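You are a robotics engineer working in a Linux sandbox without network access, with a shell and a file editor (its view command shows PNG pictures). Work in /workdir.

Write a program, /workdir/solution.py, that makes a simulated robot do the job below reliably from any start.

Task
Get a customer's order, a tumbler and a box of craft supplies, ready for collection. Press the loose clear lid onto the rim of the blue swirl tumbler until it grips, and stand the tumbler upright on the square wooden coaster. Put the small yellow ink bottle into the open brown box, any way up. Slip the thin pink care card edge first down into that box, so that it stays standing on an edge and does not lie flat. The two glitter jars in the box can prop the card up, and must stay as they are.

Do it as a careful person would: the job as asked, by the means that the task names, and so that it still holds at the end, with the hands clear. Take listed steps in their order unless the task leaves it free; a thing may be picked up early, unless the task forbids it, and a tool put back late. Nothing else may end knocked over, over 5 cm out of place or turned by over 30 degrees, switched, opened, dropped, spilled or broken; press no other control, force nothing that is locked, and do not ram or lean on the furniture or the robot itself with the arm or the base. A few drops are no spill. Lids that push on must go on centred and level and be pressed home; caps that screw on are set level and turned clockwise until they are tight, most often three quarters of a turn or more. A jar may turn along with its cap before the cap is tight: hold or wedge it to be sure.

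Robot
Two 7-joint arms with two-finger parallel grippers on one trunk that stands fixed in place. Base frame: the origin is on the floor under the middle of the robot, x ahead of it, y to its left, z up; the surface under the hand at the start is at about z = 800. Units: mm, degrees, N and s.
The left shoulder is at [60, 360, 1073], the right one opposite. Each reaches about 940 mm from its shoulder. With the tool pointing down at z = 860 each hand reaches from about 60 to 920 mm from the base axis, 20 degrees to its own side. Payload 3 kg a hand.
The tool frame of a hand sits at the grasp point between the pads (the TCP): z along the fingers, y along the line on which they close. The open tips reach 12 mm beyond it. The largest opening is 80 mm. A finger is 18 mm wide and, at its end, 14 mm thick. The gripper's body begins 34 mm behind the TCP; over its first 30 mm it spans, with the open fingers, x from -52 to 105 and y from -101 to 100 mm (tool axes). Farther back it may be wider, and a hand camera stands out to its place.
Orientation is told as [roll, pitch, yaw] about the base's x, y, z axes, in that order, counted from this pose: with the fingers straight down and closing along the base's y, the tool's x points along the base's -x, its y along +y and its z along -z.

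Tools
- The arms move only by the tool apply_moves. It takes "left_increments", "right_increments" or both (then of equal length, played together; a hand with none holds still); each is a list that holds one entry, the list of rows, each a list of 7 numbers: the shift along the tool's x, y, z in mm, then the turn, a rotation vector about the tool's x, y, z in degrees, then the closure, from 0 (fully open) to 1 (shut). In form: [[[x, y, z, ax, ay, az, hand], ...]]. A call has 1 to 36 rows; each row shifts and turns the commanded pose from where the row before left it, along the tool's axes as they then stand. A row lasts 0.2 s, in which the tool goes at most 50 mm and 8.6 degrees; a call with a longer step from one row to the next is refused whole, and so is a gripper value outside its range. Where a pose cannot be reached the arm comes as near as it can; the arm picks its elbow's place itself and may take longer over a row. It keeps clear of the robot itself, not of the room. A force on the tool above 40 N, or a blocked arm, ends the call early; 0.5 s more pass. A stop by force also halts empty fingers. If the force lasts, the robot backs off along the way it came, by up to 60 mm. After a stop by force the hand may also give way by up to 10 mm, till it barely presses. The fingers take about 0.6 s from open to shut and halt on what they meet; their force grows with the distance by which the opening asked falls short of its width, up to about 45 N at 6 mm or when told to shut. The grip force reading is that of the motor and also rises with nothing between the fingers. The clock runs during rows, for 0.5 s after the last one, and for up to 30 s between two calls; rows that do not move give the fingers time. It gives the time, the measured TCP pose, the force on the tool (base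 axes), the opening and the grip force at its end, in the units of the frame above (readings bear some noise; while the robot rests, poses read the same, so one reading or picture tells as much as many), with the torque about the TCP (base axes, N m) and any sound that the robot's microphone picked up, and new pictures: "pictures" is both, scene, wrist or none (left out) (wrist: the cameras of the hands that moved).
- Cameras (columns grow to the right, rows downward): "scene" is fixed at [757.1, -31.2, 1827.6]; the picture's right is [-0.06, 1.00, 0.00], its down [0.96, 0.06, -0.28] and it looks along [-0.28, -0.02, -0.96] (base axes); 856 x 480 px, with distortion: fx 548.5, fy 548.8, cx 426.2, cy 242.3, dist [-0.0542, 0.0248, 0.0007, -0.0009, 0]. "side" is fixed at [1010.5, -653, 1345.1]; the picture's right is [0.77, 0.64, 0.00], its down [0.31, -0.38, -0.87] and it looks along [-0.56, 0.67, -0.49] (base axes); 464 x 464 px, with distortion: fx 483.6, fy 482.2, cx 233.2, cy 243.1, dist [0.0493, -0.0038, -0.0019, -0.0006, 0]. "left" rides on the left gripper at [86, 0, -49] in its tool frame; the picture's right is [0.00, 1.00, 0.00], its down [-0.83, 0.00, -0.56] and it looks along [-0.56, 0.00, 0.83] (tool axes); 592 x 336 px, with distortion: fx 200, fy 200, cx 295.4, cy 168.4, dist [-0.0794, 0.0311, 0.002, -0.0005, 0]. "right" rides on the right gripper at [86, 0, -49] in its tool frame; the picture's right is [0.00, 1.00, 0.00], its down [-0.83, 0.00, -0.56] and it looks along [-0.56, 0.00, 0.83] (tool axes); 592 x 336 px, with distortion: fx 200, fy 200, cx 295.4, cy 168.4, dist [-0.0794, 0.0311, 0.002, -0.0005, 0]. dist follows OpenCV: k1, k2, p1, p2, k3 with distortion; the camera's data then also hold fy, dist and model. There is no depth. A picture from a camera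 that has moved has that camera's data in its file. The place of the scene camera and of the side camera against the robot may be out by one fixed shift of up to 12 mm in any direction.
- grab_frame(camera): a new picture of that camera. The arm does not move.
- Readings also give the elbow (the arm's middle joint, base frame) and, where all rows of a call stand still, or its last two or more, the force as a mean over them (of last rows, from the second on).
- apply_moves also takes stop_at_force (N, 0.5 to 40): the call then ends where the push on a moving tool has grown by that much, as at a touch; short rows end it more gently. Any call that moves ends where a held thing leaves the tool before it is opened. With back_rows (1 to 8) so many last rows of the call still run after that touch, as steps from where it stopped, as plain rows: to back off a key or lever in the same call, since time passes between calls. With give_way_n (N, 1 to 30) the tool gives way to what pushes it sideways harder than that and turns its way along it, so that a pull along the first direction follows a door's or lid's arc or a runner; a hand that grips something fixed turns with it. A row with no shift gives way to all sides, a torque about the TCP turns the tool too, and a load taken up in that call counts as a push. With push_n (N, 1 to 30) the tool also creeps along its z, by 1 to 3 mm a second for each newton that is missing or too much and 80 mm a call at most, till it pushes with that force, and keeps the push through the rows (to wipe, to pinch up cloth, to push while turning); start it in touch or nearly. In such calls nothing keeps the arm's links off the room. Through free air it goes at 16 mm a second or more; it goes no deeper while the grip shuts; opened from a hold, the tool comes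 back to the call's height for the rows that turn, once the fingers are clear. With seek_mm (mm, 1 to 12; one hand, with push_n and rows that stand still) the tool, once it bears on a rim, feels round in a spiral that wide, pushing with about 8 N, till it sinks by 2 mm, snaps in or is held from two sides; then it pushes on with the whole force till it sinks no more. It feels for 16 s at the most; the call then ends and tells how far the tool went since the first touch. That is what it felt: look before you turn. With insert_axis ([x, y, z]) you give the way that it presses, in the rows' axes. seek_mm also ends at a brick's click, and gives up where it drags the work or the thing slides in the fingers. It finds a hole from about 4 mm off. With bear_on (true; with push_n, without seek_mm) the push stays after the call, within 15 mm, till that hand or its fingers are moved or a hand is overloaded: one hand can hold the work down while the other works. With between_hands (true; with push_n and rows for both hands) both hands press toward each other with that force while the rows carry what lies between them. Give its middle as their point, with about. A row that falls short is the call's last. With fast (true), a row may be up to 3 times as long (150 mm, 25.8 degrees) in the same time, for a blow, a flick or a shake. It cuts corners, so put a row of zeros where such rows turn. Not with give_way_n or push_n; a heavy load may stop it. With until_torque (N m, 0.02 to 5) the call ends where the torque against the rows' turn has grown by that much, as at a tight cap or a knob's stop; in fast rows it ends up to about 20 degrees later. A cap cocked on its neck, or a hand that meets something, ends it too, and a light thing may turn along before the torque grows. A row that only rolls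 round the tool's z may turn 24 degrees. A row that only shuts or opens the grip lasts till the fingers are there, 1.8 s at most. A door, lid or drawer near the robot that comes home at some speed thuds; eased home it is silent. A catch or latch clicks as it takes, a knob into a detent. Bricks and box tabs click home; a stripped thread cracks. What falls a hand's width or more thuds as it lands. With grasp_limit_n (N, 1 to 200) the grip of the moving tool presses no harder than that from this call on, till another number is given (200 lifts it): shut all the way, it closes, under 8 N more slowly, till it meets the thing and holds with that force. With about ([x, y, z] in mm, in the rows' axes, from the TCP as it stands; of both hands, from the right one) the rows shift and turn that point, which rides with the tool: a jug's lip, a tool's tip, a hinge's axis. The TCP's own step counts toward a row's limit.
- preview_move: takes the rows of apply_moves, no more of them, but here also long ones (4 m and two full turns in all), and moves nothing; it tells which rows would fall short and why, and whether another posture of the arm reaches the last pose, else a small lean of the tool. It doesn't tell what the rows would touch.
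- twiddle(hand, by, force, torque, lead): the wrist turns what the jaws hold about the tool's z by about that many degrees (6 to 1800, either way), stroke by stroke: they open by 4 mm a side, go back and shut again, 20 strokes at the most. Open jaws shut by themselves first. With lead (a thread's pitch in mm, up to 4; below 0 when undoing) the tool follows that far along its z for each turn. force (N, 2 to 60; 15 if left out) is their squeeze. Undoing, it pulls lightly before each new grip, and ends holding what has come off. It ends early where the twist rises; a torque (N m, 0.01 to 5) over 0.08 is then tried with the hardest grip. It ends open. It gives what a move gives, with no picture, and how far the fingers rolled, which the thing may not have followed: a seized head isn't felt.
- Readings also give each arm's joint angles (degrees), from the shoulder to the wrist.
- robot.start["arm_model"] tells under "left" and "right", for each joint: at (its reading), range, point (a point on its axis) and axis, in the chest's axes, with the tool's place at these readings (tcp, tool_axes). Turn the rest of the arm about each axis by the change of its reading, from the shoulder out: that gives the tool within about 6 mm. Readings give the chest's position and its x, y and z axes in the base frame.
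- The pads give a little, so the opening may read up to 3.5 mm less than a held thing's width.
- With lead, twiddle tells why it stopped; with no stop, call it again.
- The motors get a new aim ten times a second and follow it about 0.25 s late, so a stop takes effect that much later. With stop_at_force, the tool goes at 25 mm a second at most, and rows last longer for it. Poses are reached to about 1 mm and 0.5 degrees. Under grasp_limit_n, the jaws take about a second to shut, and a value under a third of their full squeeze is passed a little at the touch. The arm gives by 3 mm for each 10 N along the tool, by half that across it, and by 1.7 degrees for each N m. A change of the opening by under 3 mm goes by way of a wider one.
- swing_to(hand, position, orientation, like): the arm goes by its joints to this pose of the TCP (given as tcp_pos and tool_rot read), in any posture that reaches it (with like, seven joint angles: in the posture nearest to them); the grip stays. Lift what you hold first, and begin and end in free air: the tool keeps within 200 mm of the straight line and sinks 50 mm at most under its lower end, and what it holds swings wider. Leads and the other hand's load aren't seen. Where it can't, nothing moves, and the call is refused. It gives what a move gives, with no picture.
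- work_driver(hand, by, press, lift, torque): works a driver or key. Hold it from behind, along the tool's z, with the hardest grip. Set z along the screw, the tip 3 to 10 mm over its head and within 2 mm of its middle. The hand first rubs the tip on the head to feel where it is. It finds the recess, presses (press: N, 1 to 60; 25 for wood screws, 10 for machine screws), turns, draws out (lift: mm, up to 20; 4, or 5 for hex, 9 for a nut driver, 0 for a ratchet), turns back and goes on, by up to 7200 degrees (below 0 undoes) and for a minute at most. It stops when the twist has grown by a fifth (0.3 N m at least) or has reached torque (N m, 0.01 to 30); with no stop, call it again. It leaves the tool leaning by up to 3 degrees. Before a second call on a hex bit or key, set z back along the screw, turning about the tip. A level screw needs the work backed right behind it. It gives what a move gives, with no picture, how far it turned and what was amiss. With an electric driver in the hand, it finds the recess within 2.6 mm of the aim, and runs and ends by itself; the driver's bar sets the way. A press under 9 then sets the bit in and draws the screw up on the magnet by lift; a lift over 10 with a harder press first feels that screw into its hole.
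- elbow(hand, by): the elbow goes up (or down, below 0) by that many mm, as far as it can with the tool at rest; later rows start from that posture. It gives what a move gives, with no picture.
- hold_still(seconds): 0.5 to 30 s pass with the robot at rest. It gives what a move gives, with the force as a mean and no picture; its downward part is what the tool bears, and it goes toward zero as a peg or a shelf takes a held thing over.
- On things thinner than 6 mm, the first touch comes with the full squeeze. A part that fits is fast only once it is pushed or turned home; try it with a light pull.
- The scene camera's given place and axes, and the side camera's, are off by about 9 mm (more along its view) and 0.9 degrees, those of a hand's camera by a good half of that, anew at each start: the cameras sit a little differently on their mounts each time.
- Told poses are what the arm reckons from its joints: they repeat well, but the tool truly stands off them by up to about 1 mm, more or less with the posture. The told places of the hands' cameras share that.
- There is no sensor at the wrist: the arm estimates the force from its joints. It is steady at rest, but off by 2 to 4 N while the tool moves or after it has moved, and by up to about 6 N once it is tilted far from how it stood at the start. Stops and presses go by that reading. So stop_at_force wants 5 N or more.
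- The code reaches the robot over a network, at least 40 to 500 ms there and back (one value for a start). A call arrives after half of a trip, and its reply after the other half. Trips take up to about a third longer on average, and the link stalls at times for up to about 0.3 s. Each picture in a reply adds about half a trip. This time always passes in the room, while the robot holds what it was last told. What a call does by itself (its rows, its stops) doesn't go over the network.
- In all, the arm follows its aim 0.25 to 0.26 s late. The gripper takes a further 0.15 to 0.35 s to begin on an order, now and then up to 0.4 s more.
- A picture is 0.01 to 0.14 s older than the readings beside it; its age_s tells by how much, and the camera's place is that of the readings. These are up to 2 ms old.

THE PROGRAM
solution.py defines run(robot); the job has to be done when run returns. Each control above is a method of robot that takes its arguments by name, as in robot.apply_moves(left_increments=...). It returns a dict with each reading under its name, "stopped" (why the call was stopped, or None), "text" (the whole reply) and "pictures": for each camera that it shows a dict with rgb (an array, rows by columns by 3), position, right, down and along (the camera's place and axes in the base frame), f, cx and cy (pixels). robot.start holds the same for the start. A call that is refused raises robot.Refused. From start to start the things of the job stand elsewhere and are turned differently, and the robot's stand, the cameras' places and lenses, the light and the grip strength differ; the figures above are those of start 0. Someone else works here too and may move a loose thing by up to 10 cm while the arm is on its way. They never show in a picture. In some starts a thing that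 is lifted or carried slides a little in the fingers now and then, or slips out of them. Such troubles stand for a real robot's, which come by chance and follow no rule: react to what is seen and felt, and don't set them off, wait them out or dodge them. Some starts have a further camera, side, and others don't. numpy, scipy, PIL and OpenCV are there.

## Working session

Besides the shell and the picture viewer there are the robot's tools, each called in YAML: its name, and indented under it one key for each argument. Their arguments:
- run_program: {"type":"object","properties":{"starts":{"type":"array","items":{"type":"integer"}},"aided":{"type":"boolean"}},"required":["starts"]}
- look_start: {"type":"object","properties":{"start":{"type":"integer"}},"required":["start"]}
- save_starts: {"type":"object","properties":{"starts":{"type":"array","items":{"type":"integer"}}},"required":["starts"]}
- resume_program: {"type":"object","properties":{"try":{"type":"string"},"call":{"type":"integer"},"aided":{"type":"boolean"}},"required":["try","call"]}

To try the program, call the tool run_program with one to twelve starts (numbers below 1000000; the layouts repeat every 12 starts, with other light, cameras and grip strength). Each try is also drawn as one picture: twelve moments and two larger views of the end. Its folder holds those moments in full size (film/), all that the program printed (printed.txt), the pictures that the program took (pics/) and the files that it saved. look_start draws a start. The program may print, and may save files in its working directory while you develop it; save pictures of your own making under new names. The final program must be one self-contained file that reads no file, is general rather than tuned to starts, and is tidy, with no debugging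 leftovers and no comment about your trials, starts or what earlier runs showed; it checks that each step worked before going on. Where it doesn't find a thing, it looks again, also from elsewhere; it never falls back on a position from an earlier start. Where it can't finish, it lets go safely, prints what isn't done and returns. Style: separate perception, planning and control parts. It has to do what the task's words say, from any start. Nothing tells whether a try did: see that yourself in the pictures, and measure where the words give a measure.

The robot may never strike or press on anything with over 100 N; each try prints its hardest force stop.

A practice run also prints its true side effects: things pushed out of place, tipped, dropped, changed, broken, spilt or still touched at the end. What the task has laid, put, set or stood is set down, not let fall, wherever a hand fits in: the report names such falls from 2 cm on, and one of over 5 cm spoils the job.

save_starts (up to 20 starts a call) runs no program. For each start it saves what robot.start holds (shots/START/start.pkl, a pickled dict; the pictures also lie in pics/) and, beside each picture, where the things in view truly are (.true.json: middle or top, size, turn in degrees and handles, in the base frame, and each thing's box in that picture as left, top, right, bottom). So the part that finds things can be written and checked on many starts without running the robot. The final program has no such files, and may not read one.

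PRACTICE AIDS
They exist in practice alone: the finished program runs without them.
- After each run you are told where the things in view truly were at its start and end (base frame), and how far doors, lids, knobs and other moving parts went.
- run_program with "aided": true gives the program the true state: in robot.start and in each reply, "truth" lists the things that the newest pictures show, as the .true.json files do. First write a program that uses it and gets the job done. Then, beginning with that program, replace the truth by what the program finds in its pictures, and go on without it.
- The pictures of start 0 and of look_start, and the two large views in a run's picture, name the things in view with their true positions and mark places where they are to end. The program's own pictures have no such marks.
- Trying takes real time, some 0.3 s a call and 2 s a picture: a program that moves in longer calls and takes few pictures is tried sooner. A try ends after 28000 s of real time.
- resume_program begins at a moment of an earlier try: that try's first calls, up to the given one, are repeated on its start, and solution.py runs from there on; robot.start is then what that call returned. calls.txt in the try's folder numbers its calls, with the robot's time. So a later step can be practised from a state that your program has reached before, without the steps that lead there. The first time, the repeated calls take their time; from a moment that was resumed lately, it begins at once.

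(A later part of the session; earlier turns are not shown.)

```bash
cd /workdir && sed -n 290,560p dev/src/60_job.py
```

```text
    def touch_lid(self):
        """Sets shut fingers on the middle of the lid. Gives the hand, and by how much the lid
        stands higher than one that lies in the rim."""
        self.shapes["tumbler"] = self.on_tumbler(WALL)
        top = self.lid_seat()
        hands = sorted(self.hands, key=lambda hand: hand is not self.busy)
        hand, (touch,) = choose(press_visits(hands, top), self.blocks())
        self.travel(hand, raised(touch, 35))
        hand.open(0.0)
        hand.settle(raised(touch, 20))
        if not hand.lower(28, step=2):
            hand.rise(40)
            self.inspect("tumbler")
            self.lid_on = distance(self.lid_seat(), top) > 15
            raise Setback("the fingers did not meet the lid")
        print("press height", hand.pose[2] - touch[2], hand.sounds)  # DBG
        return hand, hand.pose[2] - touch[2]

    def close_tumbler(self):
        if not self.lid_on:
            self.lay_lid()
        hand, proud = self.touch_lid()
        if proud > 3.0:
            hand.rise(30, step=10)
            self.shapes["lid"] = self.on_tumbler(ASKEW_LID)
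            self.places["lid"] = self.places["tumbler"]
            self.feel_lid_home(hand.pose[5] + np.array([90, 0, 45, 135]))
            self.lid_on = False
            raise Setback("the lid lay askew on the rim")
        for deeper in (7, 3, 3):  # the arm gives, so the force grows with the depth
            hand.follow([raised(hand.pose, -deeper)] * 3, step=2)
            print("pressed", hand.force, hand.sounds)  # DBG
            if self.snapped():
                break
        hand.follow([raised(hand.pose, 45)], step=10)
        if not self.snapped():
            raise Setback("the lid has not snapped home")
        self.places.pop("lid", None)

    # The tumbler

    def tumbler_stands(self):
        off = distance(self.places["tumbler"][:2], self.find("coaster")[:2])
        print("tumbler off the coaster's middle", off)  # DBG
        return self.shapes["tumbler"] == RAISED_WALL and off < 10

    def way_to_coaster_is_free(self):
        tumbler, coaster = self.places["tumbler"], self.places["coaster"]
        if distance(tumbler[:2], coaster[:2]) > 300:
            return False
        middle = (tumbler + coaster) / 2
        view = self.look_from(vantages(self.nearest_hands(middle), COASTER, middle, up=160))
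        view.hide(self.shapes["tumbler"].corners(tumbler, 5))
        view.hide(COASTER.corners(coaster, 5))
        free = way_is_bare(view, tumbler, coaster, WALL.radius + 25)
        print("way free", free)  # DBG
        return free

    def take_tumbler(self, goal):
        """Gives the hand, and the pose in which it would stand the tumbler on that point."""
        def plan():
            options = grasps(hands, wall, self.places["tumbler"], goal)
            return choose(options, self.blocks("tumbler"), wanted=15, last_hang=205)

        wall, hands = self.shapes["tumbler"], self.nearest_hands(goal)
        grasps = top_grasps
        try:
            self.replan(plan)
        except Setback:
            hands, grasps = hands[:1], side_grasps
            out = hands[0].outward
            self.swing_out(hands[0], make_pose((600, 150 * out), TABLE + 400, -165 * out, 88),
                           AHEAD_POSTURE)
        hand, (_, grasp, stand) = self.approach("tumbler", plan)
        hand.settle(backed(grasp, 42 if hand.upright() else 65))
        hand.move(grasp, step=4, stop_at_force=6)
        self.take(hand, "tumbler")
        return hand, stand

    def lower_tumbler(self, hand):
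        """Lowers the tumbler onto the coaster; anew if it is seen to hang askew in the fingers."""
        for last_try in (False, False, True):
            if not hand.lower(34, force=5):
                raise Setback("the tumbler did not come to stand on the coaster")
            if last_try or not hand.upright():
                return
            offset = base_offset(hand.view(with_load=True), self.places["coaster"])
            print("stand height", hand.pose[2] - 1012, "base", offset)  # DBG
            if np.hypot(*offset) < 5:
                return
            hand.move(raised(hand.pose, 10), raised(righted(hand.pose, offset), 10), step=4, turn=1)

    def stand_tumbler(self):
        if "tumbler" in self.dropped and not self.snapped():
            self.close_tumbler()
        self.shapes["tumbler"] = self.on_tumbler(WALL)
        self.inspect("tumbler")
        if self.tumbler_stands():
            return
        if self.shapes["tumbler"] == WALL:
            self.inspect("coaster")
        low = self.way_to_coaster_is_free()
        hand, stand = self.take_tumbler(lift(self.places["coaster"][:2], COASTER.top))
        over = raised(stand, 27)
        hand.move(at_height(hand.pose, over[2]), step=8)
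        if low:
            hand.move(over, step=25)
        else:
            self.travel(hand, over)
        self.confirm(hand, "coaster")
        self.lower_tumbler(hand)
        self.shapes["tumbler"] = RAISED_WALL
        self.places["tumbler"] = self.places["coaster"] * [1, 1, 0]
        hand.let_go(OPEN)
        if hand.upright():
            hand.move(shifted(hand.pose, -35 * heading(stand[5])))
        else:
            hand.move(backed(hand.pose, 55))
        if not (self.sight(hand.view(), "tumbler") and self.tumbler_stands()):
            raise Setback("the tumbler does not stand in the middle of the coaster")
        self.park(hand)

    # The bottle

    def bottle_is_packed(self):
        _, self.packed_bottle = self.look_into_box("ink")
        return self.packed_bottle is not None

    def right_bottle(self):
        """Lays the fallen bottle where it first stood, and stands it up there."""
        def laying():
            options = laying_visits(hands, self.places["bottle"], home)
            return choose(options, self.blocks("bottle"), wanted=12)

        def righting():
            return choose(righting_visits(hands, self.places["bottle"]), self.blocks("bottle"))

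        home = self.homes.setdefault("bottle", self.places["bottle"][:2])
        hands = self.nearest_hands(home)
        for plan, shape, opening in ((laying, FALLEN, OPEN), (righting, CAP, 55.0)):
            hand, goal = self.pick_up("bottle", plan, opening, 25.0)
            self.set_down(hand, goal, shape, opening)
        self.inspect("bottle")

    def plan_berth(self, hands):
        return choose(berth_visits(hands, self.places["box"]), self.blocks("bottle"), wanted=7)

    def pack_bottle(self):
        def plan():
            bottle, blocks = self.places["bottle"], self.blocks("bottle")
            hand, (berth,) = self.plan_berth(self.nearest_hands(bottle))
            return choose(bottle_visits(hand, bottle, berth[5], blocks), blocks)

        if "bottle" in self.places or "bottle" not in self.homes:
            self.inspect("box")
        elif self.bottle_is_packed():
            return
        self.inspect("bottle")
        if self.shapes["bottle"] is FALLEN:
            self.right_bottle()
        hand, _ = self.pick_up("bottle", plan, 50.0, 25.0)
        _, (berth,) = self.plan_berth([hand])
        self.travel(hand, raised(berth, 116))
        self.confirm(hand, "box", within=5)
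        hand.settle(raised(berth, 110))
        met = hand.lower(116, force=5, step=5)
        print("bottle height", hand.pose[2] - berth[2])  # DBG
        if not met or hand.pose[2] - berth[2] > 30:
            raise Setback("the bottle did not come to stand in the box")
        hand.open(38.0)
        del self.places["bottle"]
        hand.rise(110)
        if not self.bottle_is_packed():
            raise Setback("the bottle does not show in the box")

    # The card

    def slide_card(self, hand, goal, turning):
        def plan():
            options = slide_visits(hand, self.places["card"], goal, turning, self.edge)
            return choose(options, self.blocks(), wanted=15)

        _, (_, start, end) = self.approach("card", plan)
        hand.open(OPEN if turning else 30.0)
        hand.settle(raised(start, 12))
        self.confirm(hand, "card")
        if not hand.lower(20, step=2):
            raise Setback("the fingers did not meet the card")
        hand.follow([raised(hand.pose, -3.5)], step=2)
        hand.follow([at_height(end, hand.pose[2])], step=10, turn=4)
        self.places["card"] = self.places["card"] + (hand.pose - start)[[0, 1, 5]]
        hand.rise(10, step=5)
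        hand.rise(100)
        if not self.sight(hand.view(), "card"):
            raise Setback("the card did not slide along with the fingers")
        print("card at", self.places["card"], "goal", goal, turning)  # DBG

    def offer_card(self):
        """Slides the card to where it juts out over the table's edge."""
        self.inspect("card")
        xy = self.places["card"][:2]
        self.measure_edge(xy)
        hand, goal = plan_pinch(self.nearest_hands(xy), CARD, xy, self.edge, self.blocks())
        for _ in range(12):
            card = self.places["card"]
            slide = next_slide(card, goal, self.edge)
            if slide is None:
                return hand, np.r_[card[:2], goal[2] + wrap(card[2] - goal[2], 180)]
            self.slide_card(hand, *slide)
        raise Setback("the card will not slide to the table's edge")

    def turn_card_upright(self, hand):
        """Brings the pinched card in over the table, and up, and points it down."""
        start = hand.load.grasp
        ahead = tool_axes(start)[:2, 2]
        hand.move(shifted(start, lift(40 * ahead, 50)), shifted(start, lift(40 * ahead, 130)),
                  shifted(start, lift(100 * ahead, 200)))
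        upright = make_pose(start[:2] + 130 * ahead, TABLE + 250, -90 * hand.outward)
        like = hand.model.solve(upright, DOWN_POSTURE, rounds=40)
        hand.swing(upright, DOWN_POSTURE if like is None else like)

    def card_is_packed(self):
        view, _ = self.look_into_box("pink")
        return view is not None and not card_lies_across(view, self.places["box"])

    def pack_card(self):
        def plan():
            options = slot_visits(hand, self.places["box"], self.jars, self.packed_bottle, corners)
            return choose(options, self.blocks())[1]

        if "card" in self.places:
            self.inspect("box")
        elif self.card_is_packed():
            return
        hand, card = self.offer_card()
        self.pinch(hand, CARD, card)
        self.turn_card_upright(hand)
        corners = hand.load.corners
        self.travel(hand, plan()[0])
        self.confirm(hand, "box", within=5)
        view = self.other(hand).view()
        hand.hide_fingers(view)
        hand.hide(view, GRIPPER_BODY)
        corners = held_card(view, hand.pose, corners)
        entry, slot = plan()
        hand.settle(entry)
        hand.move(slot, step=10)
        hand.open(40.0)
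        del self.places["card"]
        hand.move(backed(slot, 100), step=15)
        if not self.card_is_packed():
            raise Setback("the card does not stand in the box")


def run(robot):
    job = Job(robot)
    steps = {"pressing the lid onto the tumbler": job.close_tumbler,
             "standing the tumbler on the coaster": job.stand_tumbler,
             "putting the ink bottle into the box": job.pack_bottle,
             "slipping the card into the box": job.pack_card}
    ready = job.attempt(job.look_round)
    for name, step in steps.items():
        if not (ready and job.attempt(step)):
            print(f"Not done: {name}.")
    if not job.attempt(job.finish):
        print("Not done: drawing the hands clear.")
```

```bash
cd /workdir && cat dev/src/30_planning.py dev/src/32_visits.py
```

```text
# ----------------------------------------------------------------------------------------------
# Planning
# ----------------------------------------------------------------------------------------------

def box_points(x, y, z, spacing=18.0):
    """Points on the surface of the box that spans the three ranges."""
    ticks = [np.linspace(a, b, int(np.ceil((b - a) / spacing)) + 1) for a, b in (x, y, z)]
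    points = grid(*ticks)
    surface = np.ones(points.shape[:3], bool)
    surface[1:-1, 1:-1, 1:-1] = False
    return points[surface]


OPEN = 80.0  # the widest opening
FINGERTIP = 12.3  # beyond the grasp point
GRIPPER_BODY = np.vstack([box_points((-22, 22), (-101, 101), (-64, -34)),
                          box_points((-32, 32), (-104, 104), (-100, -64)),
                          box_points((-52, -22), (-22, 22), (-80, -34)),
                          box_points((62, 108), (-24, 24), (-85, -34))])


class ArmModel:
    """Kinematics and rough shape of one arm."""

    def __init__(self, start, side):
        model, chest = start["arm_model"][side], np.array(start["chest position"])
        self.zero = np.array(model["at"])
        self.low, self.high = np.array(model["range"], float).T
        self.low[3] = 30.0  # the elbow is stretched out here
        self.points = np.array(model["point"]) + chest
        self.shoulder = self.points[0, :2]
        self.axes = np.array(model["axis"]) / np.linalg.norm(model["axis"], axis=1)[:, None]
        self.cross = np.array([np.cross(np.eye(3), axis) for axis in self.axes])
        self.tcp = np.array(model["tcp"]) + chest
        self.tool = np.array(model["tool_axes"]).T
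        self.mirror = 1.0 if side == "right" else -1.0

    def forward(self, joints):
        """The tool's place and axes, and a point on each joint's axis and its direction."""
        angles = np.radians(joints - self.zero)[:, None, None]
        turns = (np.eye(3) + np.sin(angles) * self.cross
                 + (1 - np.cos(angles)) * self.cross @ self.cross)
        rotation, shift, points, axes = np.eye(3), np.zeros(3), [], []
        for turn, point, axis in zip(turns, self.points, self.axes):
            points.append(rotation @ point + shift)
            axes.append(rotation @ axis)
            rotation = rotation @ turn
            shift = points[-1] - rotation @ point
        return rotation @ self.tcp + shift, rotation @ self.tool, np.array(points), np.array(axes)

    def solve(self, pose, joints, rounds=12):
        """The nearby joint angles that give the pose, or None."""
        wanted = tool_axes(pose)
        for _ in range(rounds):
            tcp, tool, points, axes = self.forward(joints)
            error = np.r_[(pose[:3] - tcp) / 300, Rotation.from_matrix(wanted @ tool.T).as_rotvec()]
            if np.linalg.norm(error) < 3e-3:
                return joints
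            jacobian = np.vstack([np.cross(axes, tcp - points).T / 300, axes.T])
            change = jacobian.T @ np.linalg.solve(jacobian @ jacobian.T + 1e-3 * np.eye(6), error)
            change = np.degrees(change)
            joints = joints + change * min(1.0, 20 / np.abs(change).max())
        return None

    def may_reach(self, pose):
        """A quick test that rules out poses that are plainly too far off."""
        axis = tool_axes(pose)[:, 2]
        offset = pose[:3] - 207 * axis - self.points[0]
        along = offset @ axis
        return np.hypot(along, np.sqrt(offset @ offset - along ** 2) - 88) < 712

    def has_slack(self, joints, margin=8.0):
        return joints is not None and min((joints - self.low).min(),
                                          (self.high - joints).min()) > margin

    def balls(self, joints):
        """Centres and radii of balls that cover the arm from the elbow to the gripper."""
        tcp, tool, points, axes = self.forward(joints)
        elbow, wrist = points[3], points[5]
        forearm, inward = axes[4] * self.mirror, axes[5] * self.mirror
        balls = [(tcp - tool[:, 2] * back, 52) for back in (135, 170, 207, 240)]
        balls += [(tcp - tool[:, 2] * 128 + tool[:, 1] * across, 34) for across in (-55, 55)]
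        balls += [(wrist, 60), (wrist + inward * 70, 60), (elbow, 95)]
        balls += [(wrist - forearm * back + inward * out, radius)
                  for back, out, radius in ((70, 90, 45), (140, 70, 55), (210, 20, 70),
                                            (290, 0, 70))]
        return np.array([b[0] for b in balls]), np.array([b[1] for b in balls], float)


@dataclass
class Block:
    """An upright obstacle: a rectangle, widened all round by radius, up to the height top."""
    xy: np.ndarray
    top: float
    half: tuple = (0.0, 0.0)
    radius: float = 0.0
    yaw: float = 0.0

    def gaps(self, points):
        beyond = np.abs((points[:, :2] - self.xy) @ turn_matrix(self.yaw)) - self.half
        side = (np.linalg.norm(np.maximum(beyond, 0), axis=1)
                + np.minimum(beyond.max(axis=1), 0) - self.radius)
        above = points[:, 2] - self.top
        return (np.hypot(np.maximum(side, 0), np.maximum(above, 0))
                + np.minimum(np.maximum(side, above), 0))


def least_gap(points, obstacles, radii=0.0):
    return min([np.inf] + [(obstacle.gaps(points) - radii).min() for obstacle in obstacles])


def gripper_gap(pose, obstacles):
    return least_gap(GRIPPER_BODY @ tool_axes(pose).T + pose[:3], obstacles)


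def finger_gap(pose, opening, obstacles):
    fingers = box_points((-9, 9), (-opening / 2 - 24, opening / 2 + 24), (-20, FINGERTIP))
    return least_gap(fingers @ tool_axes(pose).T + pose[:3], obstacles)


def rehearse(model, joints, route, obstacles):
    """The least room that the arm has along the route; minus infinity if it cannot follow it."""
    room = np.inf
    for start, goal in zip(route, route[1:]):
        for pose in between(start, goal, 60, 20):
            joints = model.solve(pose, joints)
            if not model.has_slack(joints):
                return -np.inf
            centres, radii = model.balls(joints)
            room = min(room, gripper_gap(pose, obstacles), least_gap(centres, obstacles, radii))
    return room


def route_over(start, goal, blocks, hang):
    """The way up, across and down for a hand whose load hangs down that far."""
    change = np.abs(goal - start)
    if np.hypot(*change[:2]) < 20 and change[3:].max() < 5:
        return [goal]
    line = lift(np.linspace(start[:2], goal[:2], 12), TABLE)
    height = hang + max([CLUTTER] + [b.top + 15 for b in blocks if b.gaps(line).min() < 140])
    return [at_height(start, max(height, start[2])), at_height(goal, max(height, goal[2])), goal]


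def choose(options, blocks, wanted=20.0, last_hang=0.0):
    """Of the options (a hand and the poses that it is to visit), the first that leaves the wanted
    room all the way, or else the roomiest. On its last leg the hand has a load that hangs down
    by last_hang."""
    best, most = None, 3.0
    for hand, stops in options:
        if min(gripper_gap(stop, blocks) for stop in stops) <= most:
            continue
        if not all(hand.model.may_reach(stop) for stop in stops):
            continue
        if any(distance(stop, end) < 12 for stop in stops for end in hand.dead_ends):
            continue
        route = [hand.pose]
        for stop in stops:
            hang = max(hand.hang(), last_hang * (stop is stops[-1]))
            route += route_over(route[-1], stop, blocks, hang)
        room = rehearse(hand.model, hand.joints, route, blocks)
        if room >= wanted:
            return hand, stops
        if room > most + 1:
            best, most = (hand, stops), room
    if best is None:
        raise Setback("no way to reach the place was found")
    return best


def grip_pose(point, yaw, pitch=0.0, roll=0.0, ahead=0.0):
    """The pose at which the point lies on the tool's axis, that far ahead of the grasp point."""
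    return backed(make_pose(point, point[2], yaw, pitch, roll), ahead)


def windings(yaw, period=360.0):
    """The yaws within the wrist's range that are the same as this one, the least wound first."""
    yaws = wrap(yaw, period) + period * np.arange(-15, 16)
    return sorted(yaws[np.abs(yaws) < 230], key=abs)


def stances(hands, *pitch_groups):
    """Hands, yaws and pitches with which to take hold of a round thing, the plainest first."""
    return [(hand, yaw, pitch) for pitches in pitch_groups for hand in hands
            for pitch in pitches for yaw in windings(0.0, 15.0) if abs(yaw) <= 180]


# Joint angles that suit a hand that is parked, points down, lies on its side, or points ahead
PARKED_POSTURE = np.array([-4.0, -34, -7, 132, -4, 82, -10])
DOWN_POSTURE = np.array([15.0, 10, 5, 100, 0, 75, -60])
LEVEL_POSTURE = np.array([40.0, 40, 10, 145, -110, 100, 90])
AHEAD_POSTURE = np.array([25.0, -12, 6, 135, -117, 54, -48])


# Each of the following gives options for choose. Where a hand works on a thing, its first pose is
# the one from which it looks at it.

def vantages(hands, shape, place, turn=0.0, up=0.0):
    """Poses from which a hand's camera sees the thing well: a box across its long side, a wall
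    from some way off, other things from above."""
    back, above = {WALL.cue: (80, 55), RIM.cue: (0, 110)}.get(shape.cue, (0, 160))
    yaws = np.add(place[2] + 90, [0, 15, -15]) if shape is BOX else [0, 30, -30, 60, -60]
    for pitch, hand, more, yaw in itertools.product((0, -20, -40), hands, (0, 90, 180), yaws):
        yaw = wrap(yaw, 180) + turn
        point = lift(place[:2] - back * heading(yaw), shape.top)
        pose = grip_pose(point, yaw, pitch, ahead=above + up + more)
        if pose[2] > CLUTTER + hand.hang() - 20:
            yield hand, [pose]


def circuit_poses(hand, xy, yaw, z):
    """Poses over a thing, about that yaw and height, for measuring the camera's mount."""
    for up, back, turn in itertools.product((0, 50, 110), (0, 30, -30), (0, 20, -20)):
        yield hand, [make_pose(xy + back * heading(yaw + turn), z + up, yaw + turn)]


def brim_grip(top, yaw, pitch, off=0.0):
    """The pose in which the very fingertips hold the brim of the lid with that top, so far off its
    middle."""
    return grip_pose(top - lift(off * heading(yaw), BRIM / 2), yaw, pitch, ahead=9.5)


def lid_visits(hands, top, goal):
    """Look, grasp the brim, and bring the lid's top to the goal. As a last resort the grasp is off
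    the middle, which keeps the hand farther from a neighbour."""
    for hand, yaw, pitch in stances(hands, (0,), (10, -10), (20, -20), (35,)):
        grasp = brim_grip(top, yaw, pitch)
        yield hand, [raised(grasp, 130), grasp, brim_grip(goal, yaw, pitch)]
    for hand, yaw, pitch in stances(hands, (-20,)):
        grasp = brim_grip(top, yaw, pitch, 8)
        for last in (0, 45, -45, 90, -90):
            yield hand, [raised(grasp, 130), grasp, brim_grip(goal, last, pitch, 8)]


def lid_rests(hand, tops):
    """Lay the lid that the hand holds down with its top at one of these points."""
    for top, (_, yaw, pitch) in itertools.product(tops, stances([hand], (0,))):
        yield hand, [brim_grip(top, yaw, pitch)]


def closing_along(options, stop, angle):
    """Those options in which the fingers close along that heading at the given stop."""
    return (option for option in options if abs(wrap(option[1][stop][5] + 90 - angle, 180)) < 10)


def lid_entry(seat, top):
    """The poses that bring a lid's top to that point: the lid is tilted so that one side of its
    plug dips into the rim, pushed against the wall there, levelled, and centred."""
    yaw, pitch, rim = seat[5], seat[4], top[2] - BRIM
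    brink = top[:2] + heading(yaw) * RIM.radius
    toe = (lift(brink, rim - PLUG) - seat[:3]) @ tool_axes(seat)
    poses = []
    for ahead, height, tilt in ((-7, 20, 13), (-7, 7, 13), (-7, -4.7, 13), (5, -4.7, 13),
                                (5.5, -5, 0), (0, -5.5, 0)):
        pose = make_pose(brink + heading(yaw) * ahead, rim + height, yaw, pitch + tilt)
        poses.append(shifted(pose, -tool_axes(pose) @ toe))
    return poses


def press_visits(hands, top):
    """Touch the middle of the lid's top with shut fingers."""
    for hand, yaw, pitch in [(hands[0], hands[0].pose[5], 0)] + stances(hands, (0,), (15, -15)):
        yield hand, [grip_pose(top, yaw, pitch, ahead=FINGERTIP)]


def top_grasps(hands, wall, place, goal):
    """Look, grasp the tumbler from above, just under its lid, and stand it on that point."""
    way = goal - lift(place[:2], wall.low)
    for hand, yaw, pitch in stances(hands, (0,), (10, -10)):
        grasp = grip_pose(lift(place[:2], wall.top - (11 if pitch else 16)), yaw, pitch,
                          ahead=5 if pitch else 0)
        look = shifted(grasp, lift(-80 * heading(yaw), 70))
        yield hand, [look, grasp, shifted(grasp, way)]


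def side_grasps(hands, wall, place, goal):
    """The same with the hand pointing ahead, its camera on top, which reaches farther."""
    for hand, aside in itertools.product(hands, (40, 30, 50)):
        first, last = (bearing(hand.model.shoulder, xy) + (aside - 180) * hand.outward
                       for xy in (place, goal))
        grasp = grip_pose(lift(place[:2], wall.top - 22), first, 90, ahead=6)
        stand = grip_pose(raised(goal, grasp[2] - wall.low), last, 90, ahead=6)
        yield hand, [raised(backed(grasp, 120), 15), grasp, stand]


def righted(pose, offset):
    """The pose that plumbs a held tumbler whose base is off by that much."""
    x, y = np.degrees(offset @ turn_matrix(pose[5]) / (pose[2] - COASTER.top))
    return pose + [0, 0, 0, -y, x, 0]


def bottle_visits(hand, bottle, yaw, blocks):
    """Look, and grasp the bottle's cap, at that yaw if it can be."""
    for _, yaw, _ in [(hand, yaw, 0)] + stances([hand], (0,)):
        grasp = make_pose(bottle, CAP.top - 6, yaw)
        if finger_gap(grasp, 50, blocks) > 3:
            yield hand, [raised(grasp, 100), grasp]


def laying_visits(hands, bottle, spot):
    """Look, grasp the fallen bottle, and lay it down on a free spot with its cap pointing ahead
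    and outward, which suits the wrist. Where there is no room to grasp it across, the fingertips
    pinch it between its bottom and the top of its cap, just clear of the nozzle."""
    aim = 45 * np.sign(spot[1])
    grips = [(along, 0, 0, 1.5) for along in (-18, -34, 19)]
    grips += [(-10, 90, pitch, FINGERTIP + 6.3) for pitch in (0, 20, -20, 35, -35)]
    for (along, turn, pitch, ahead), hand in itertools.product(grips, hands):
        points = lift([bottle[:2] + along * heading(bottle[2]), spot + (along + 20) * heading(aim)],
                      TABLE + FALLEN.half[1])
        for yaw in windings(bottle[2] + turn, 180):
            grasp = grip_pose(points[0], yaw, pitch, ahead=ahead)
            for last in windings(yaw + aim - bottle[2]):
                laid = grip_pose(points[1], last, pitch, ahead=ahead)
                yield hand, [raised(grasp, 140), grasp, laid]


def righting_visits(hands, bottle):
    """Look, grasp the fallen bottle's cap with the tool leaning over the nozzle, and stand the
    bottle up by leaning the tool the other way."""
    cap = bottle[:2] + 21 * heading(bottle[2])
    for hand, yaw in itertools.product(hands, windings(bottle[2])):
        for last in sorted(windings(0.0, 30.0), key=lambda last: abs(last - yaw)):
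            yield hand, [make_pose(cap, TABLE + 160, yaw),
                         grip_pose(lift(cap, TABLE + 14), yaw, 40, ahead=5),
                         grip_pose(lift(cap, CAP.top - 3), last, -45, ahead=5)]


def berth_visits(hands, box):
    """Stand the bottle in an end of the box, the fingers closing across the box."""
    ends = [box[:2] + heading(box[2]) * side * (BOX.half[0] - 30) for side in (-1, 1)]
    for hand in hands:
        for end in sorted(ends, key=lambda xy: distance(xy, hand.model.shoulder)):
            for yaw in windings(box[2], 180):
                yield hand, [make_pose(end, CAP.top - 6 + BOX_FLOOR - TABLE, yaw)]


# How far inside the table's edge a thing's middle lies when it is pinched there, and how far
# ahead of the grasp point it then is
OVERHUNG = {CARD: 25.0, LID: 10.0}
PINCH_AHEAD = {CARD: 49.5, LID: 33.0}
INSIDE = 75.0  # how far inside the edge the card is turned
TURNING_ROOM = 120.0  # round the hand that turns it


def pinch_route(hand, shape, place):
    """The way by which a hand on its side comes to pinch a thing that overhangs the table."""
    pinch = grip_pose(lift(place[:2], (TABLE + shape.top) / 2), place[2] - 90 * hand.outward,
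                      roll=90 * hand.outward, ahead=PINCH_AHEAD[shape])
    return [raised(backed(pinch, 50), 150), backed(pinch, 50), pinch]


def plan_pinch(hands, shape, xy, edge, blocks):
    """The hand that is to pinch the thing, and the thing's place at the table's edge for that."""
    table = Block(edge.point + heading(edge.inward) * 1000, TABLE, (1000, 2000), yaw=edge.inward)
    abreast = edge.at_depth(xy, OVERHUNG[shape])
    asides = sorted(range(-420, 421, 30), key=abs)
    for hand, aside, slant in itertools.product(hands, asides, (20, 28, 12)):
        place = np.r_[abreast + heading(edge.inward + 90) * aside,
                      edge.inward + slant * hand.outward]
        route = pinch_route(hand, shape, place)
        last = [route[-1]] + [rolled(route[-1], 180)] * (shape is LID)
        pivot = lift([edge.at_depth(place[:2], INSIDE)], TABLE + 50)
        if (not 100 < place[1] * hand.outward < 320
                or min(gripper_gap(pose, [table]) for pose in last) < 8
                or least_gap(shape.corners(place), blocks) < 15
                or (shape is CARD and least_gap(pivot, blocks) < TURNING_ROOM)):
            continue
        joints = hand.model.solve(route[0], LEVEL_POSTURE, rounds=40)
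        if hand.model.has_slack(joints, 12) and rehearse(hand.model, joints, route, blocks) > 25:
            return hand, place
    raise Setback(f"there is no room at the table's edge to take the {shape.name}")


def next_slide(card, goal, edge):
    """Where to slide the card next on its way to the goal, and whether it is to turn on the way;
    None once it is there. It is only turned while it lies wholly on the table, near the edge."""
    askew = abs(wrap(goal[2] - card[2], 180))
    astray = abs((goal - card)[:2] @ heading(edge.inward + 90))
    depth = edge.depth(card[:2])
    if askew < (5 if depth > 50 else 8):
        return None if astray < 15 and abs(depth - OVERHUNG[CARD]) < 3 else (goal, False)
    return np.r_[edge.at_depth(goal[:2], INSIDE), goal[2]], -13 < depth - INSIDE < 6


def slide_visits(hand, card, goal, turning, edge):
    """Look, set both fingertips on the card, and slide it: spread along it, so that it turns with
    them, or close together across it. Near the edge they bear on the half that has the table
    under it. They go a little too far, since the card lags behind them."""
    turn = 1.08 * wrap(goal[2] - card[2], 180) * turning
    lead = (goal - card)[:2] * min(0.2, 7 / max(distance(goal[:2], card[:2]), 1))
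    inward = heading(edge.inward + wrap(card[2] - edge.inward, 180))
    near_edge = min(edge.depth(goal[:2]), edge.depth(card[:2])) < 50
    offset = inward * (25 if near_edge else 0)
    along, across = windings(card[2] + 90, 180), windings(card[2], 180)
    for yaw in along if turning else across + windings(card[2], 15):
        start = make_pose(card[:2] + offset, CARD.top + FINGERTIP, yaw)
        end = make_pose(goal[:2] + offset + lead, start[2], yaw + turn)
        yield hand, [raised(start, 110), start, end]


def slot_visits(hand, box, jars, bottle, corners):
    """Slip the card down between the jars and a long wall, on the side away from the bottle and
    leaning a little, till its lowest corner is just over the floor."""
    middle = box[:2] + heading(box[2]) * ((np.mean(jars, axis=0) - box[:2]) @ heading(box[2]))
    sides = sorted((heading(box[2] + turn) for turn in (90, -90)), key=lambda side: side[0])
    if bottle is not None:
        sides.sort(key=lambda side: distance(bottle, middle + 35 * side) < 65)
    lowest = corners[np.argmax(corners[:, 2])]
    foot = [lowest[0] - CARD.half[1] * np.sign(lowest[0] - corners[:, 0].mean()), 0, lowest[2]]
    for side, lean, yaw in itertools.product(sides, (6.0, -6.0), windings(box[2], 180)):
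        roll = lean * np.sign(side @ heading(yaw + 90))
        slot = make_pose(middle + side * (34.5 + 0.75 * lean), BOX_FLOOR + 12, yaw, roll=roll)
        slot = shifted(slot, -tool_axes(slot) @ foot)
        yield hand, [backed(slot, 105), slot]
```

```bash
cd /workdir && cat dev/src/50_bench.py
```

```text
class Bench:
    """The two hands and what is known of the table: finds things, and gets hands to them."""

    def __init__(self, robot):
        self.robot = robot
        self.sounds = []
        self.hands = [Hand(robot, side, self.sounds) for side in ("right", "left")]
        self.busy = self.hands[0]  # the hand that was last sent out
        # By each thing's name: the shape by which it shows at present, where it last stood on
        # the table, and where it was when it slipped out of a hand
        self.shapes = {shape.name: shape for shape in (RIM, LID, COASTER, BOX, CAP, CARD)}
        self.places, self.dropped = {}, {}
        self.jars = []
        self.mistaken = []  # shapes, and spots at which a closer look did not find them
        self.survey_views = []

    def standing(self):
        """The places of the things that are not in a hand."""
        held = [hand.load.name for hand in self.hands if hand.load]
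        return {name: place for name, place in self.places.items() if name not in held}

    def block(self, name):
        shape, place = self.shapes[name], self.places[name]
        return Block(place[:2], shape.crown, shape.half, shape.radius + shape.beside, place[2])

    def blocks(self, *but):
        """The things on the table as obstacles, but for the flat card and those named."""
        return [self.block(name) for name in self.standing() if name not in ("card", *but)]

    def on_tumbler(self, shape):
        """A shape that goes with the tumbler, raised if the tumbler stands on the coaster."""
        return shape.higher(self.shapes["tumbler"].foot - TABLE)

    def nearest_hands(self, place):
        return sorted(self.hands, key=lambda hand: distance(hand.model.shoulder, place[:2]))

    # Getting about

    def other(self, hand):
        return self.hands[hand is self.hands[0]]

    def park(self, hand):
        """Takes the arm out of the way, and into its usual posture."""
        rest = make_pose((420, 450 * hand.outward), TABLE + 400, 0)
        if not hand.upright():
            hand.follow([at_height(hand.pose, TABLE + 400)])
        elif distance(hand.pose, rest) > 20:
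            hand.follow([at_height(hand.pose, max(hand.pose[2], RAISED_WALL.top + 65))])
            hand.move(rest)
        if np.abs(hand.joints - PARKED_POSTURE).max() > 20:
            try:
                hand.swing(rest, PARKED_POSTURE)
            except Setback:
                hand.move(rest)

    def travel(self, hand, pose):
        self.park(self.other(hand))
        self.busy = hand
        if not hand.load:
            hand.opening = OPEN
        hand.move(*route_over(hand.pose, pose, self.blocks(), hand.hang()))

    def swing_out(self, hand, pose, posture):
        """Brings the hand over the pose, pointing down, and swings it into that pose."""
        self.travel(hand, make_pose(pose, max(pose[2], TABLE + 250), np.clip(pose[5], -90, 90)))
        hand.swing(pose, posture)

    def look_from(self, options):
        """Takes a hand to the first of the poses that is to be had, and gives its view."""
        hand, (pose,) = choose(options, self.blocks())
        self.travel(hand, pose)
        return hand.view()

    # Finding things

    def survey(self):
        """Looks over the table with the arms out of the way."""
        for hand in self.hands:
            self.park(hand)
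        scene = self.robot.grab_frame(camera="scene")["pictures"]["scene"]
        self.survey_views = [hand.view() for hand in self.hands] + [View(scene)]

    def outlooks(self, name):
        """Further views of the table, one by one; first of where the thing has dropped."""
        spots = [((430, 150), 0), ((430, -200), 0), ((600, 380), -60), ((600, -420), 60),
                 ((660, 100), -140), ((660, -220), 140)]
        if name in self.dropped:
            x, y = np.clip(self.dropped[name], (450, -450), (700, 450))
            spots = [((x, y + aside), 0) for aside in (60, -60)] + spots
        for xy, yaw in spots:
            hand = self.nearest_hands(xy)[0]
            self.travel(hand, make_pose(xy, TABLE + 300, yaw))
            yield hand.view()

    def likelihood(self, shape, xy):
        """A spot counts for less where a closer look has found nothing, or far from where the
        thing has dropped, and for nothing if the shape's height does not go with the coaster."""
        if shape in (WALL, RAISED_WALL, LID, RAISED_LID) and "coaster" in self.places:
            gap = self.block("coaster").gaps(lift([xy], 0.0))[0]
            if (gap < (35 if shape.name == "lid" else 10)) != (shape in (RAISED_WALL, RAISED_LID)):
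                return 0.0
        doubts = sum(other == shape and distance(spot, xy) < 40 for other, spot in self.mistaken)
        doubts += distance(self.dropped.get(shape.name, xy), xy) > 300
        return 1 / (1 + 2 * doubts)

    def pick_out(self, name, views, least):
        """Notes the place on which the views agree. Tells whether there is one."""
        shapes = [self.shapes[name]]
        if name in self.dropped or any(shape.name == name for shape, _ in self.mistaken):
            shapes = next((guises for guises in GUISES if shapes[0] in guises), shapes)
        entries = [(votes * self.likelihood(shape, sighting.place[:2]), shape, sighting)
                   for shape in shapes for votes, sighting in agreed(views, shape)]
        votes, shape, sighting = max(entries, key=lambda entry: entry[0], default=(0, None, None))
        if votes >= least:
            self.note(shape, sighting)
        return votes >= least

    def note(self, shape, sighting):
        self.shapes[shape.name], self.places[shape.name] = shape, sighting.place
        if sighting.jars:
            self.jars = sighting.jars

    def find(self, name):
        """The thing's place; it is searched for if it is not known."""
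        if name not in self.places:
            self.survey()
            views, outlooks = list(self.survey_views), self.outlooks(name)
            while not self.pick_out(name, views, 0.8):
                view = next(outlooks, None)
                if view is not None:
                    views.append(view)
                elif self.pick_out(name, views, 0.3):
                    break
                else:
                    raise Setback(f"the {name} is nowhere to be seen")
        return self.places[name]

    def sight(self, view, name):
        """Notes the thing's place from a close view. Gives the sighting; None if the thing does
        not show round its last place."""
        tumbler = self.standing().get("tumbler")
        if name != "tumbler" and tumbler is not None:
            view.hide(RAISED_WALL.corners(tumbler, 2))
        sighting = sighting_near(view, self.shapes[name], self.places[name])
        if sighting:
            self.note(self.shapes[name], sighting)
        return sighting

    def forget(self, name):
        self.mistaken.append((self.shapes[name], self.places.pop(name)[:2]))
        raise Setback(f"the {name} is not where it was thought to be")

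    def close_views(self, name):
        """Views of the thing from three sides, one by one."""
        place = self.find(name)
        for turn, up in ((0, 0), (45, 100), (-45, 100)):
            yield self.look_from(vantages(self.nearest_hands(place), self.shapes[name], place,
                                          turn, up))

    def inspect(self, name):
        """Measures the thing's place with an empty hand. Gives the view in which it showed."""
        for view in self.close_views(name):
            if self.sight(view, name):
                return view
        return self.forget(name)

    def look_into_box(self, cue):
        """Looks for that cue in the box, from several sides if need be. Gives the view in which it
        shows and the spot; two Nones if it does not."""
        view, box = self.inspect("box"), self.places["box"]
        for along in (0, 60, -60):
            if along:
                over = shifted(box, along * heading(box[2]) + [60, 0])
                view = self.look_from(vantages(self.nearest_hands(over), BOX, over))
            spot = patch_in_box(view, box, cue)
            if spot is not None:
                return view, spot
        return None, None

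    def calibrate(self, hand, name):
        """Measures how the hand's camera sits, from pictures of one thing taken all round."""
        shape, pictures, seen = self.shapes[name], [], []
        low = max(shape.top + 43, TABLE + 160)
        for yaw, z in ((0, low + 100), (-45, low), (60, low), (165, low)):
            options = circuit_poses(hand, self.find(name)[:2], -hand.outward * yaw, z)
            self.travel(hand, choose(options, self.blocks())[1][0])
            pictures.append(hand.picture())
            seen.append(self.sight(hand.view(pictures[-1]), name) or self.forget(name))
        mount, place, miss = solve_mount(shape, pictures, seen)
        if miss < 1.5:
            seen = [fit(View(picture, mount), shape, place, (3, 2)) for picture in pictures]
            mount, place, miss = solve_mount(shape, pictures, seen)
        if not miss < 1.0:
            raise Setback(f"the pictures of the {name} do not agree")
        hand.mount, self.places[name] = mount, place

    def replan(self, plan):
        """What plan gives; if it finds no way from where the arms are, from where they park."""
        try:
            return plan()
        except Setback:
            if any(hand.load or not hand.upright() for hand in self.hands):
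                raise
        for hand in self.hands:
            self.park(hand)
        return plan()

    def approach(self, name, plan):
        """Brings a hand to the first of the poses that plan gives, and looks. If the thing is
        elsewhere by then, it plans anew. Gives the hand and the poses, set right by the look."""
        for _ in range(4):
            hand, stops = self.replan(plan)
            self.travel(hand, stops[0])
            last = self.places[name]
            if not self.sight(hand.view(), name):
                raise Setback(f"the {name} does not show where it stood")
            change = self.places[name] - last
            if np.hypot(*change[:2]) < 8 and abs(change[2]) < (6 if name == "bottle" else 3):
                return hand, [stops[0], shifted(stops[1], change[:2]), *stops[2:]]
        raise Setback(f"the {name} does not keep still")

    def confirm(self, hand, name, within=4.0):
        """A last look from close by, to see that the thing has not been moved."""
        place = self.places[name]
        sighting = refit(hand.view(), self.shapes[name], place)
        if sighting.shown > 0.15 and (sighting.borne_out < 0.3
                                      or distance(sighting.place[:2], place[:2]) > within):
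            raise Setback(f"the {name} has been moved")
```

```bash
cd /workdir && ls runs | tail -30; ls runs/051_start2004; cat runs/051_start2004/printed.txt; sed -n 62,80p runs/051_start2004/calls.txt | cut -c1-260; cat dev/e6.py; cat dev/hook.py; cat dev/slides.py
```

```text
049_start121
049_start122
049_start123
049_start124
049_start125
049_start126
049_start127
049_start128
049_start129
049_start130
049_start131
050_start120
051_start2004
051_start2005
051_start2006
051_start2007
051_start2008
051_start2009
051_start2010
051_start2011
051_start2012
051_start2013
051_start2014
051_start2015
052_start2004
052_start2007
052_start2010
052_start2012
053_start2012
054_start2012
calls.txt
film
film.png
pics
printed.txt
solution.py
Setback: the lid has slipped out of the hand.
Setback: the lid has slipped out of the hand.
62 106.2 s grab_frame
63 107.2 s apply_moves
64 109.3 s apply_moves
65 110.2 s apply_moves
66 111.1 s apply_moves
67 113.0 s apply_moves
68 113.9 s apply_moves
69 115.7 s apply_moves
70 116.8 s apply_moves
71 117.9 s apply_moves
72 119.9 s apply_moves
73 121.2 s apply_moves
74 122.8 s apply_moves
75 129.9 s apply_moves
76 130.8 s apply_moves
77 131.0 s grab_frame
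78 132.2 s apply_moves
79 135.7 s apply_moves
80 135.9 s grab_frame

def run(robot):
    r=robot.start
    for i in range(2):
        for side in ('left','right'): print('EVENT',side,r[side+'_tcp_pos'],r[side+'_tool_rot'],r[side+'_width'],r[side+'_grip_force'],r[side+'_force'])
        print('EVENT',r.get('stopped'),r.get('heard'),{k:v for k,v in _true.items() if k in ('lid','tumbler','box')})
        if i==0:
            for c in ('scene','left','right'): robot.grab_frame(camera=c)
            r=robot.hold_still(seconds=0.5)


# ---- development hook ----
import pickle, traceback, builtins
np.set_printoptions(precision=1, suppress=True, linewidth=200)
_NAMES={'blue swirl tumbler':'tumbler','tumbler lid':'lid','wooden coaster':'coaster','yellow ink bottle':'bottle','packing box':'box','care card':'card'}
_out=open('trace.txt','w'); _true={}; _state={'n':0}; _views=[]
def print(*a):
    builtins.print('[%d]'%_state['n'],*a,file=_out,flush=True)
    if a and str(a[0]).startswith(('Setback','Not done','EVENT')): builtins.print('[%d]'%_state['n'],*a)
class _Spy:
    def __init__(s,robot): s._r=robot; s.start=robot.start; s.Refused=robot.Refused; s.last=robot.start; s.see(robot.start,'start'); s.rel={}
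    def see(s,r,name):
        if 'left_tcp_pos' in r: s.last=r
        for t in r.get('truth',[]):
            if t['name'] in _NAMES and 'centre' in t:
                k=_NAMES[t['name']]; now=np.array([*t['centre'],t['yaw'],t['tilt']],float); old=_true.get(k); _true[k]=now
                if old is not None and (distance(old[:3],now[:3])>1.5 or abs(wrap(old[3]-now[3]))>2 or abs(old[4]-now[4])>1):
                    rel=''
                    for side in ('left','right'):
                        p=np.r_[s.last[side+'_tcp_pos'],s.last[side+'_tool_rot']]
                        if distance(p[:3],now[:3])<130: rel+=f" in {side} {(now[:3]-p[:3])@tool_axes(p)} w {s.last[side+'_width']}"
                    print('      true',k,now,rel)
                    if distance(old[:2],now[:2])>25 and abs(old[2]-now[2])<2 and all(distance(s.last[side+'_tcp_pos'],now[:3])>40 and s.last[side+'_width']>75 or s.last[side+'_tcp_pos'][2]>now[2]+20 and s.last[side+'_width']>25 and k!='tumbler' for side in ('left','right')): print('EVENT moved',k,old,now,rel)
        if r.get('stopped') or r.get('heard'): print('      ',name,'stopped:',r.get('stopped'),'heard:',r.get('heard'))
        if r.get('heard') not in (None,'snap') or 'leaves' in str(r.get('stopped')) or 'left the' in str(r.get('stopped')): print('EVENT',r.get('heard'),r.get('stopped'))
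        if 'out of reach' in r.get('text',''): print('EVENT out of reach')
    def __getattr__(s,name):
        f=getattr(s._r,name)
        def call(**kw):
            r=f(**kw); _state['n']+=1; s.see(r,name)
            if 'seek_mm' in kw: print([l for l in r['text'].split('\n') if not l.startswith(('left','right','chest','time'))])
            return r
        return call
def _keep(view,shape,last,**k):
    p=dict(view.camera.picture); p['png']=cv2.imencode('.png',p.pop('rgb'))[1]
    _views.append(dict(n=_state['n'],shape=shape.name,cue=shape.cue,pic=p,last=last,true=dict(_true),clear=cv2.imencode('.png',view.clear)[1],position=view.camera.position,axes=view.camera.axes,**k))
_sight=Bench.sight
def _sight2(self,view,name):
    shape=self.shapes[name]; last=self.places[name].copy(); r=_sight(self,view,name); t=_true.get(name)
    print('   see',name,shape.cue,shape.top,None if r is None else (r.place, 'q %.2f'%r.quality,'err',None if t is None else r.place[:2]-t[:2]))
    _keep(view,shape,last)
    return r
Bench.sight=_sight2
_refit=refit
def refit(view,shape,place):
    last=place.copy(); r=_refit(view,shape,place); t=_true.get(shape.name)
    print('   refit',shape.name,r.place-last, 'q %.2f shown %.2f borne %.2f'%(r.quality,r.shown,r.borne_out),'err',None if t is None else r.place[:2]-t[:2])
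    _keep(view,shape,last,refit=True)
    return r
_pick=Bench.pick_out
def _pick2(self,name,views,least):
    r=_pick(self,name,views,least); t=_true.get(name)
    if name in self.dropped or not r:
        print('   pick',name,len(views),r and (self.shapes[name].cue,self.shapes[name].top,self.places[name]),'true',t)
        for v in (views if len(views)==3 else views[-1:]): _keep(v,self.shapes[name],None,search=True)
    return r
Bench.pick_out=_pick2
_travel=Bench.travel
def _travel2(self,hand,pose,*a,**k):
    _travel(self,hand,pose,*a,**k); print('   at',hand.side,hand.pose,hand.joints.round())
Bench.travel=_travel2
_run=run
def run(robot):
    try: _run(_Spy(robot))
    finally:
        print('END',{k:v for k,v in _true.items()}); pickle.dump(_views,open('views.pkl','wb'))
import sys,re,glob,numpy as np
for f in sorted(glob.glob('/workdir/runs/%s*/trace.txt'%(sys.argv[1] if len(sys.argv)>1 else ''))):
    last={}
    for l in open(f):
        m=re.match(r'\[(\d+)\]\s+true (\w+) \[(.*?)\]\s+in (\w+) \[(.*?)\] w ([\d.]+)',l)
        if not m: continue
        k=m[2]; p=np.array(m[3].split(),float); r=np.array(m[5].split(),float); w=float(m[6])
        held={'lid':70<w<77,'tumbler':67<w<77,'bottle':8<w<31,'card':w<4}.get(k)
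        if held and k in last and np.linalg.norm(last[k][0]-r)>1.5 and int(m[1])-last[k][1]<12: print(f.split('/')[-2],m[1],k,last[k][0],'->',r,p,w)
        if held: last[k]=(r,int(m[1]))
        else: last.pop(k,None)
```

```bash
cd /workdir && grep -l "slipped" runs/*/printed.txt | while read f; do echo "$f: $(grep slipped $f | cut -c1-70 | sed 's/Setback: the //; s/ has slipped out of the hand//' | tr '\n' ' ')"; done
```

```text
runs/023_start36/printed.txt: [94] lid has slipped out of the left hand. 
runs/023_start38/printed.txt: [59] lid has slipped out of the right hand. 
runs/023_start41/printed.txt: [135] bottle has slipped out of the left hand. 
runs/025_start50/printed.txt: [126] bottle has slipped out of the left hand. 
runs/026_start53/printed.txt: [67] lid. [192] tumbler. [236] bottle. 
runs/026_start54/printed.txt: [65] lid. [192] tumbler. [247] bottle. 
runs/026_start55/printed.txt: [69] lid. [157] tumbler. [223] bottle. 
runs/026_start56/printed.txt: [71] lid. [189] tumbler. [263] bottle. [316] bottle. 
runs/026_start57/printed.txt: [69] lid. [190] tumbler. [284] bottle. 
runs/026_start58/printed.txt: [69] lid. [198] tumbler. [281] bottle. 
runs/027_start53/printed.txt: [70] lid. [199] bottle. 
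runs/027_start54/printed.txt: [66] lid. [175] bottle. 
runs/027_start55/printed.txt: [68] lid. [234] bottle. 
runs/028_start55/printed.txt: [65] lid. [133] bottle. 
runs/032_start50/printed.txt: [49] bottle. [103] bottle. [149] bottle. 
runs/036_start66/printed.txt: [145] bottle. 
runs/042_start105/printed.txt: [110] tumbler. 
runs/042_start106/printed.txt: [150] bottle. 
runs/042_start111/printed.txt: [236] card. 
runs/043_start105/printed.txt: [8] lid. 
runs/047_start105/printed.txt: [146] lid. [309] tumbler. 
runs/049_start120/printed.txt: [145] bottle. 
runs/049_start127/printed.txt: [69] lid. 
runs/051_start2004/printed.txt: lid. lid. 
runs/051_start2007/printed.txt: lid. tumbler. 
runs/051_start2010/printed.txt: tumbler. 
runs/051_start2012/printed.txt: lid. lid. 
runs/052_start2007/printed.txt: [191] card. 
runs/052_start2010/printed.txt: [144] bottle. [362] card. 
```

```bash
cd /workdir && cat runs/053_start2012/printed.txt runs/054_start2012/printed.txt | cut -c1-400; cat dev/exp.sh dev/build.sh; dev/exp.sh dev/e6.py; sed -n 60,70p runs/051_start2007/calls.txt; cat runs/051_start2007/printed.txt; cat runs/051_start2012/printed.txt
```

```text
[0] EVENT left [540.7, -100.0, 821.0] [0.1, -0.2, -134.9] 73.3 41.6 [0.3, -0.7, -1.5]
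[0] EVENT right [419.6, -449.6, 1199.7] [0.1, 0.1, -0.2] 80.0 0.0 [0.1, -0.6, 0.3]
[0] EVENT None None {'tumbler': array([ 522., -212.,  908.,   38.,    0.]), 'box': array([700.,   0., 844., -90.,   0.]), 'lid': array([ 540., -100.,  808.,  -90.,    0.])}
[4] EVENT left [540.7, -100.0, 821.0] [0.1, -0.2, -134.9] 73.3 41.6 [0.1, -0.5, -1.2]
[4] EVENT right [419.6, -449.6, 1199.7] [0.1, 0.1, -0.2] 80.0 0.1 [0.0, -0.7, 0.3]
[4] EVENT None None {'tumbler': array([ 522., -212.,  908.,   38.,    0.]), 'box': array([700.,   0., 844., -90.,   0.]), 'lid': array([ 540., -100.,  808.,  -90.,    0.])}
[0] EVENT left [540.9, -99.4, 841.1] [0.1, -0.2, -134.9] 73.3 42.0 [-0.6, -0.3, -2.9]
[0] EVENT right [419.6, -449.7, 1199.8] [0.1, 0.1, -0.2] 80.0 0.0 [0.2, -1.0, 0.7]
[0] EVENT None None {'tumbler': array([ 522., -212.,  908.,   38.,    0.]), 'box': array([700.,   0., 844., -90.,   0.]), 'lid': array([ 540., -100.,  828.,  -90.,    0.])}
[4] EVENT left [540.6, -99.6, 840.9] [0.1, -0.2, -134.9] 73.3 41.6 [-0.2, -0.3, -2.3]
[4] EVENT right [419.6, -449.6, 1199.8] [0.1, 0.1, -0.2] 80.0 0.0 [0.1, -1.0, 0.5]
[4] EVENT None None {'tumbler': array([ 522., -212.,  908.,   38.,    0.]), 'box': array([700.,   0., 844., -90.,   0.]), 'lid': array([ 540., -100.,  827.,  -90.,    0.])}
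#!/bin/bash
cd /workdir; cat dev/src/*.py $1 dev/hook.py > solution.py; python -m py_compile solution.py; rm -rf __pycache__
#!/bin/bash
cd /workdir
if [ "$1" = final ]; then cat dev/src/*.py | grep -v '# DBG$' > solution.py; else cat dev/src/*.py dev/hook.py > solution.py; fi
python -m py_compile solution.py && wc -l solution.py; rm -rf __pycache__
60 84.1 s apply_moves
61 85.9 s apply_moves
62 86.6 s apply_moves
63 88.3 s apply_moves
64 89.3 s apply_moves
65 90.2 s apply_moves
66 92.7 s apply_moves
67 93.9 s apply_moves
68 95.4 s apply_moves
69 97.2 s apply_moves
70 98.7 s apply_moves
Setback: the lid has slipped out of the hand.
Setback: the fingers did not meet the lid.
Setback: the lid is nowhere to be seen.
Setback: the lid is nowhere to be seen.
Setback: the lid is nowhere to be seen.
Setback: the lid is nowhere to be seen.
Not done: pressing the lid onto the tumbler.
Setback: the tumbler has slipped out of the hand.
Setback: the lid is nowhere to be seen.
Setback: the lid is nowhere to be seen.
Setback: the lid is nowhere to be seen.
Setback: the lid is nowhere to be seen.
Setback: the lid is nowhere to be seen.
Not done: standing the tumbler on the coaster.
Setback: the card has been moved.
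Setback: the lid is not held by its brim.
Setback: the lid has slipped out of the hand.
Setback: the lid has slipped out of the hand.
Setback: the fingers did not meet the lid.
Setback: the card has been moved.
```

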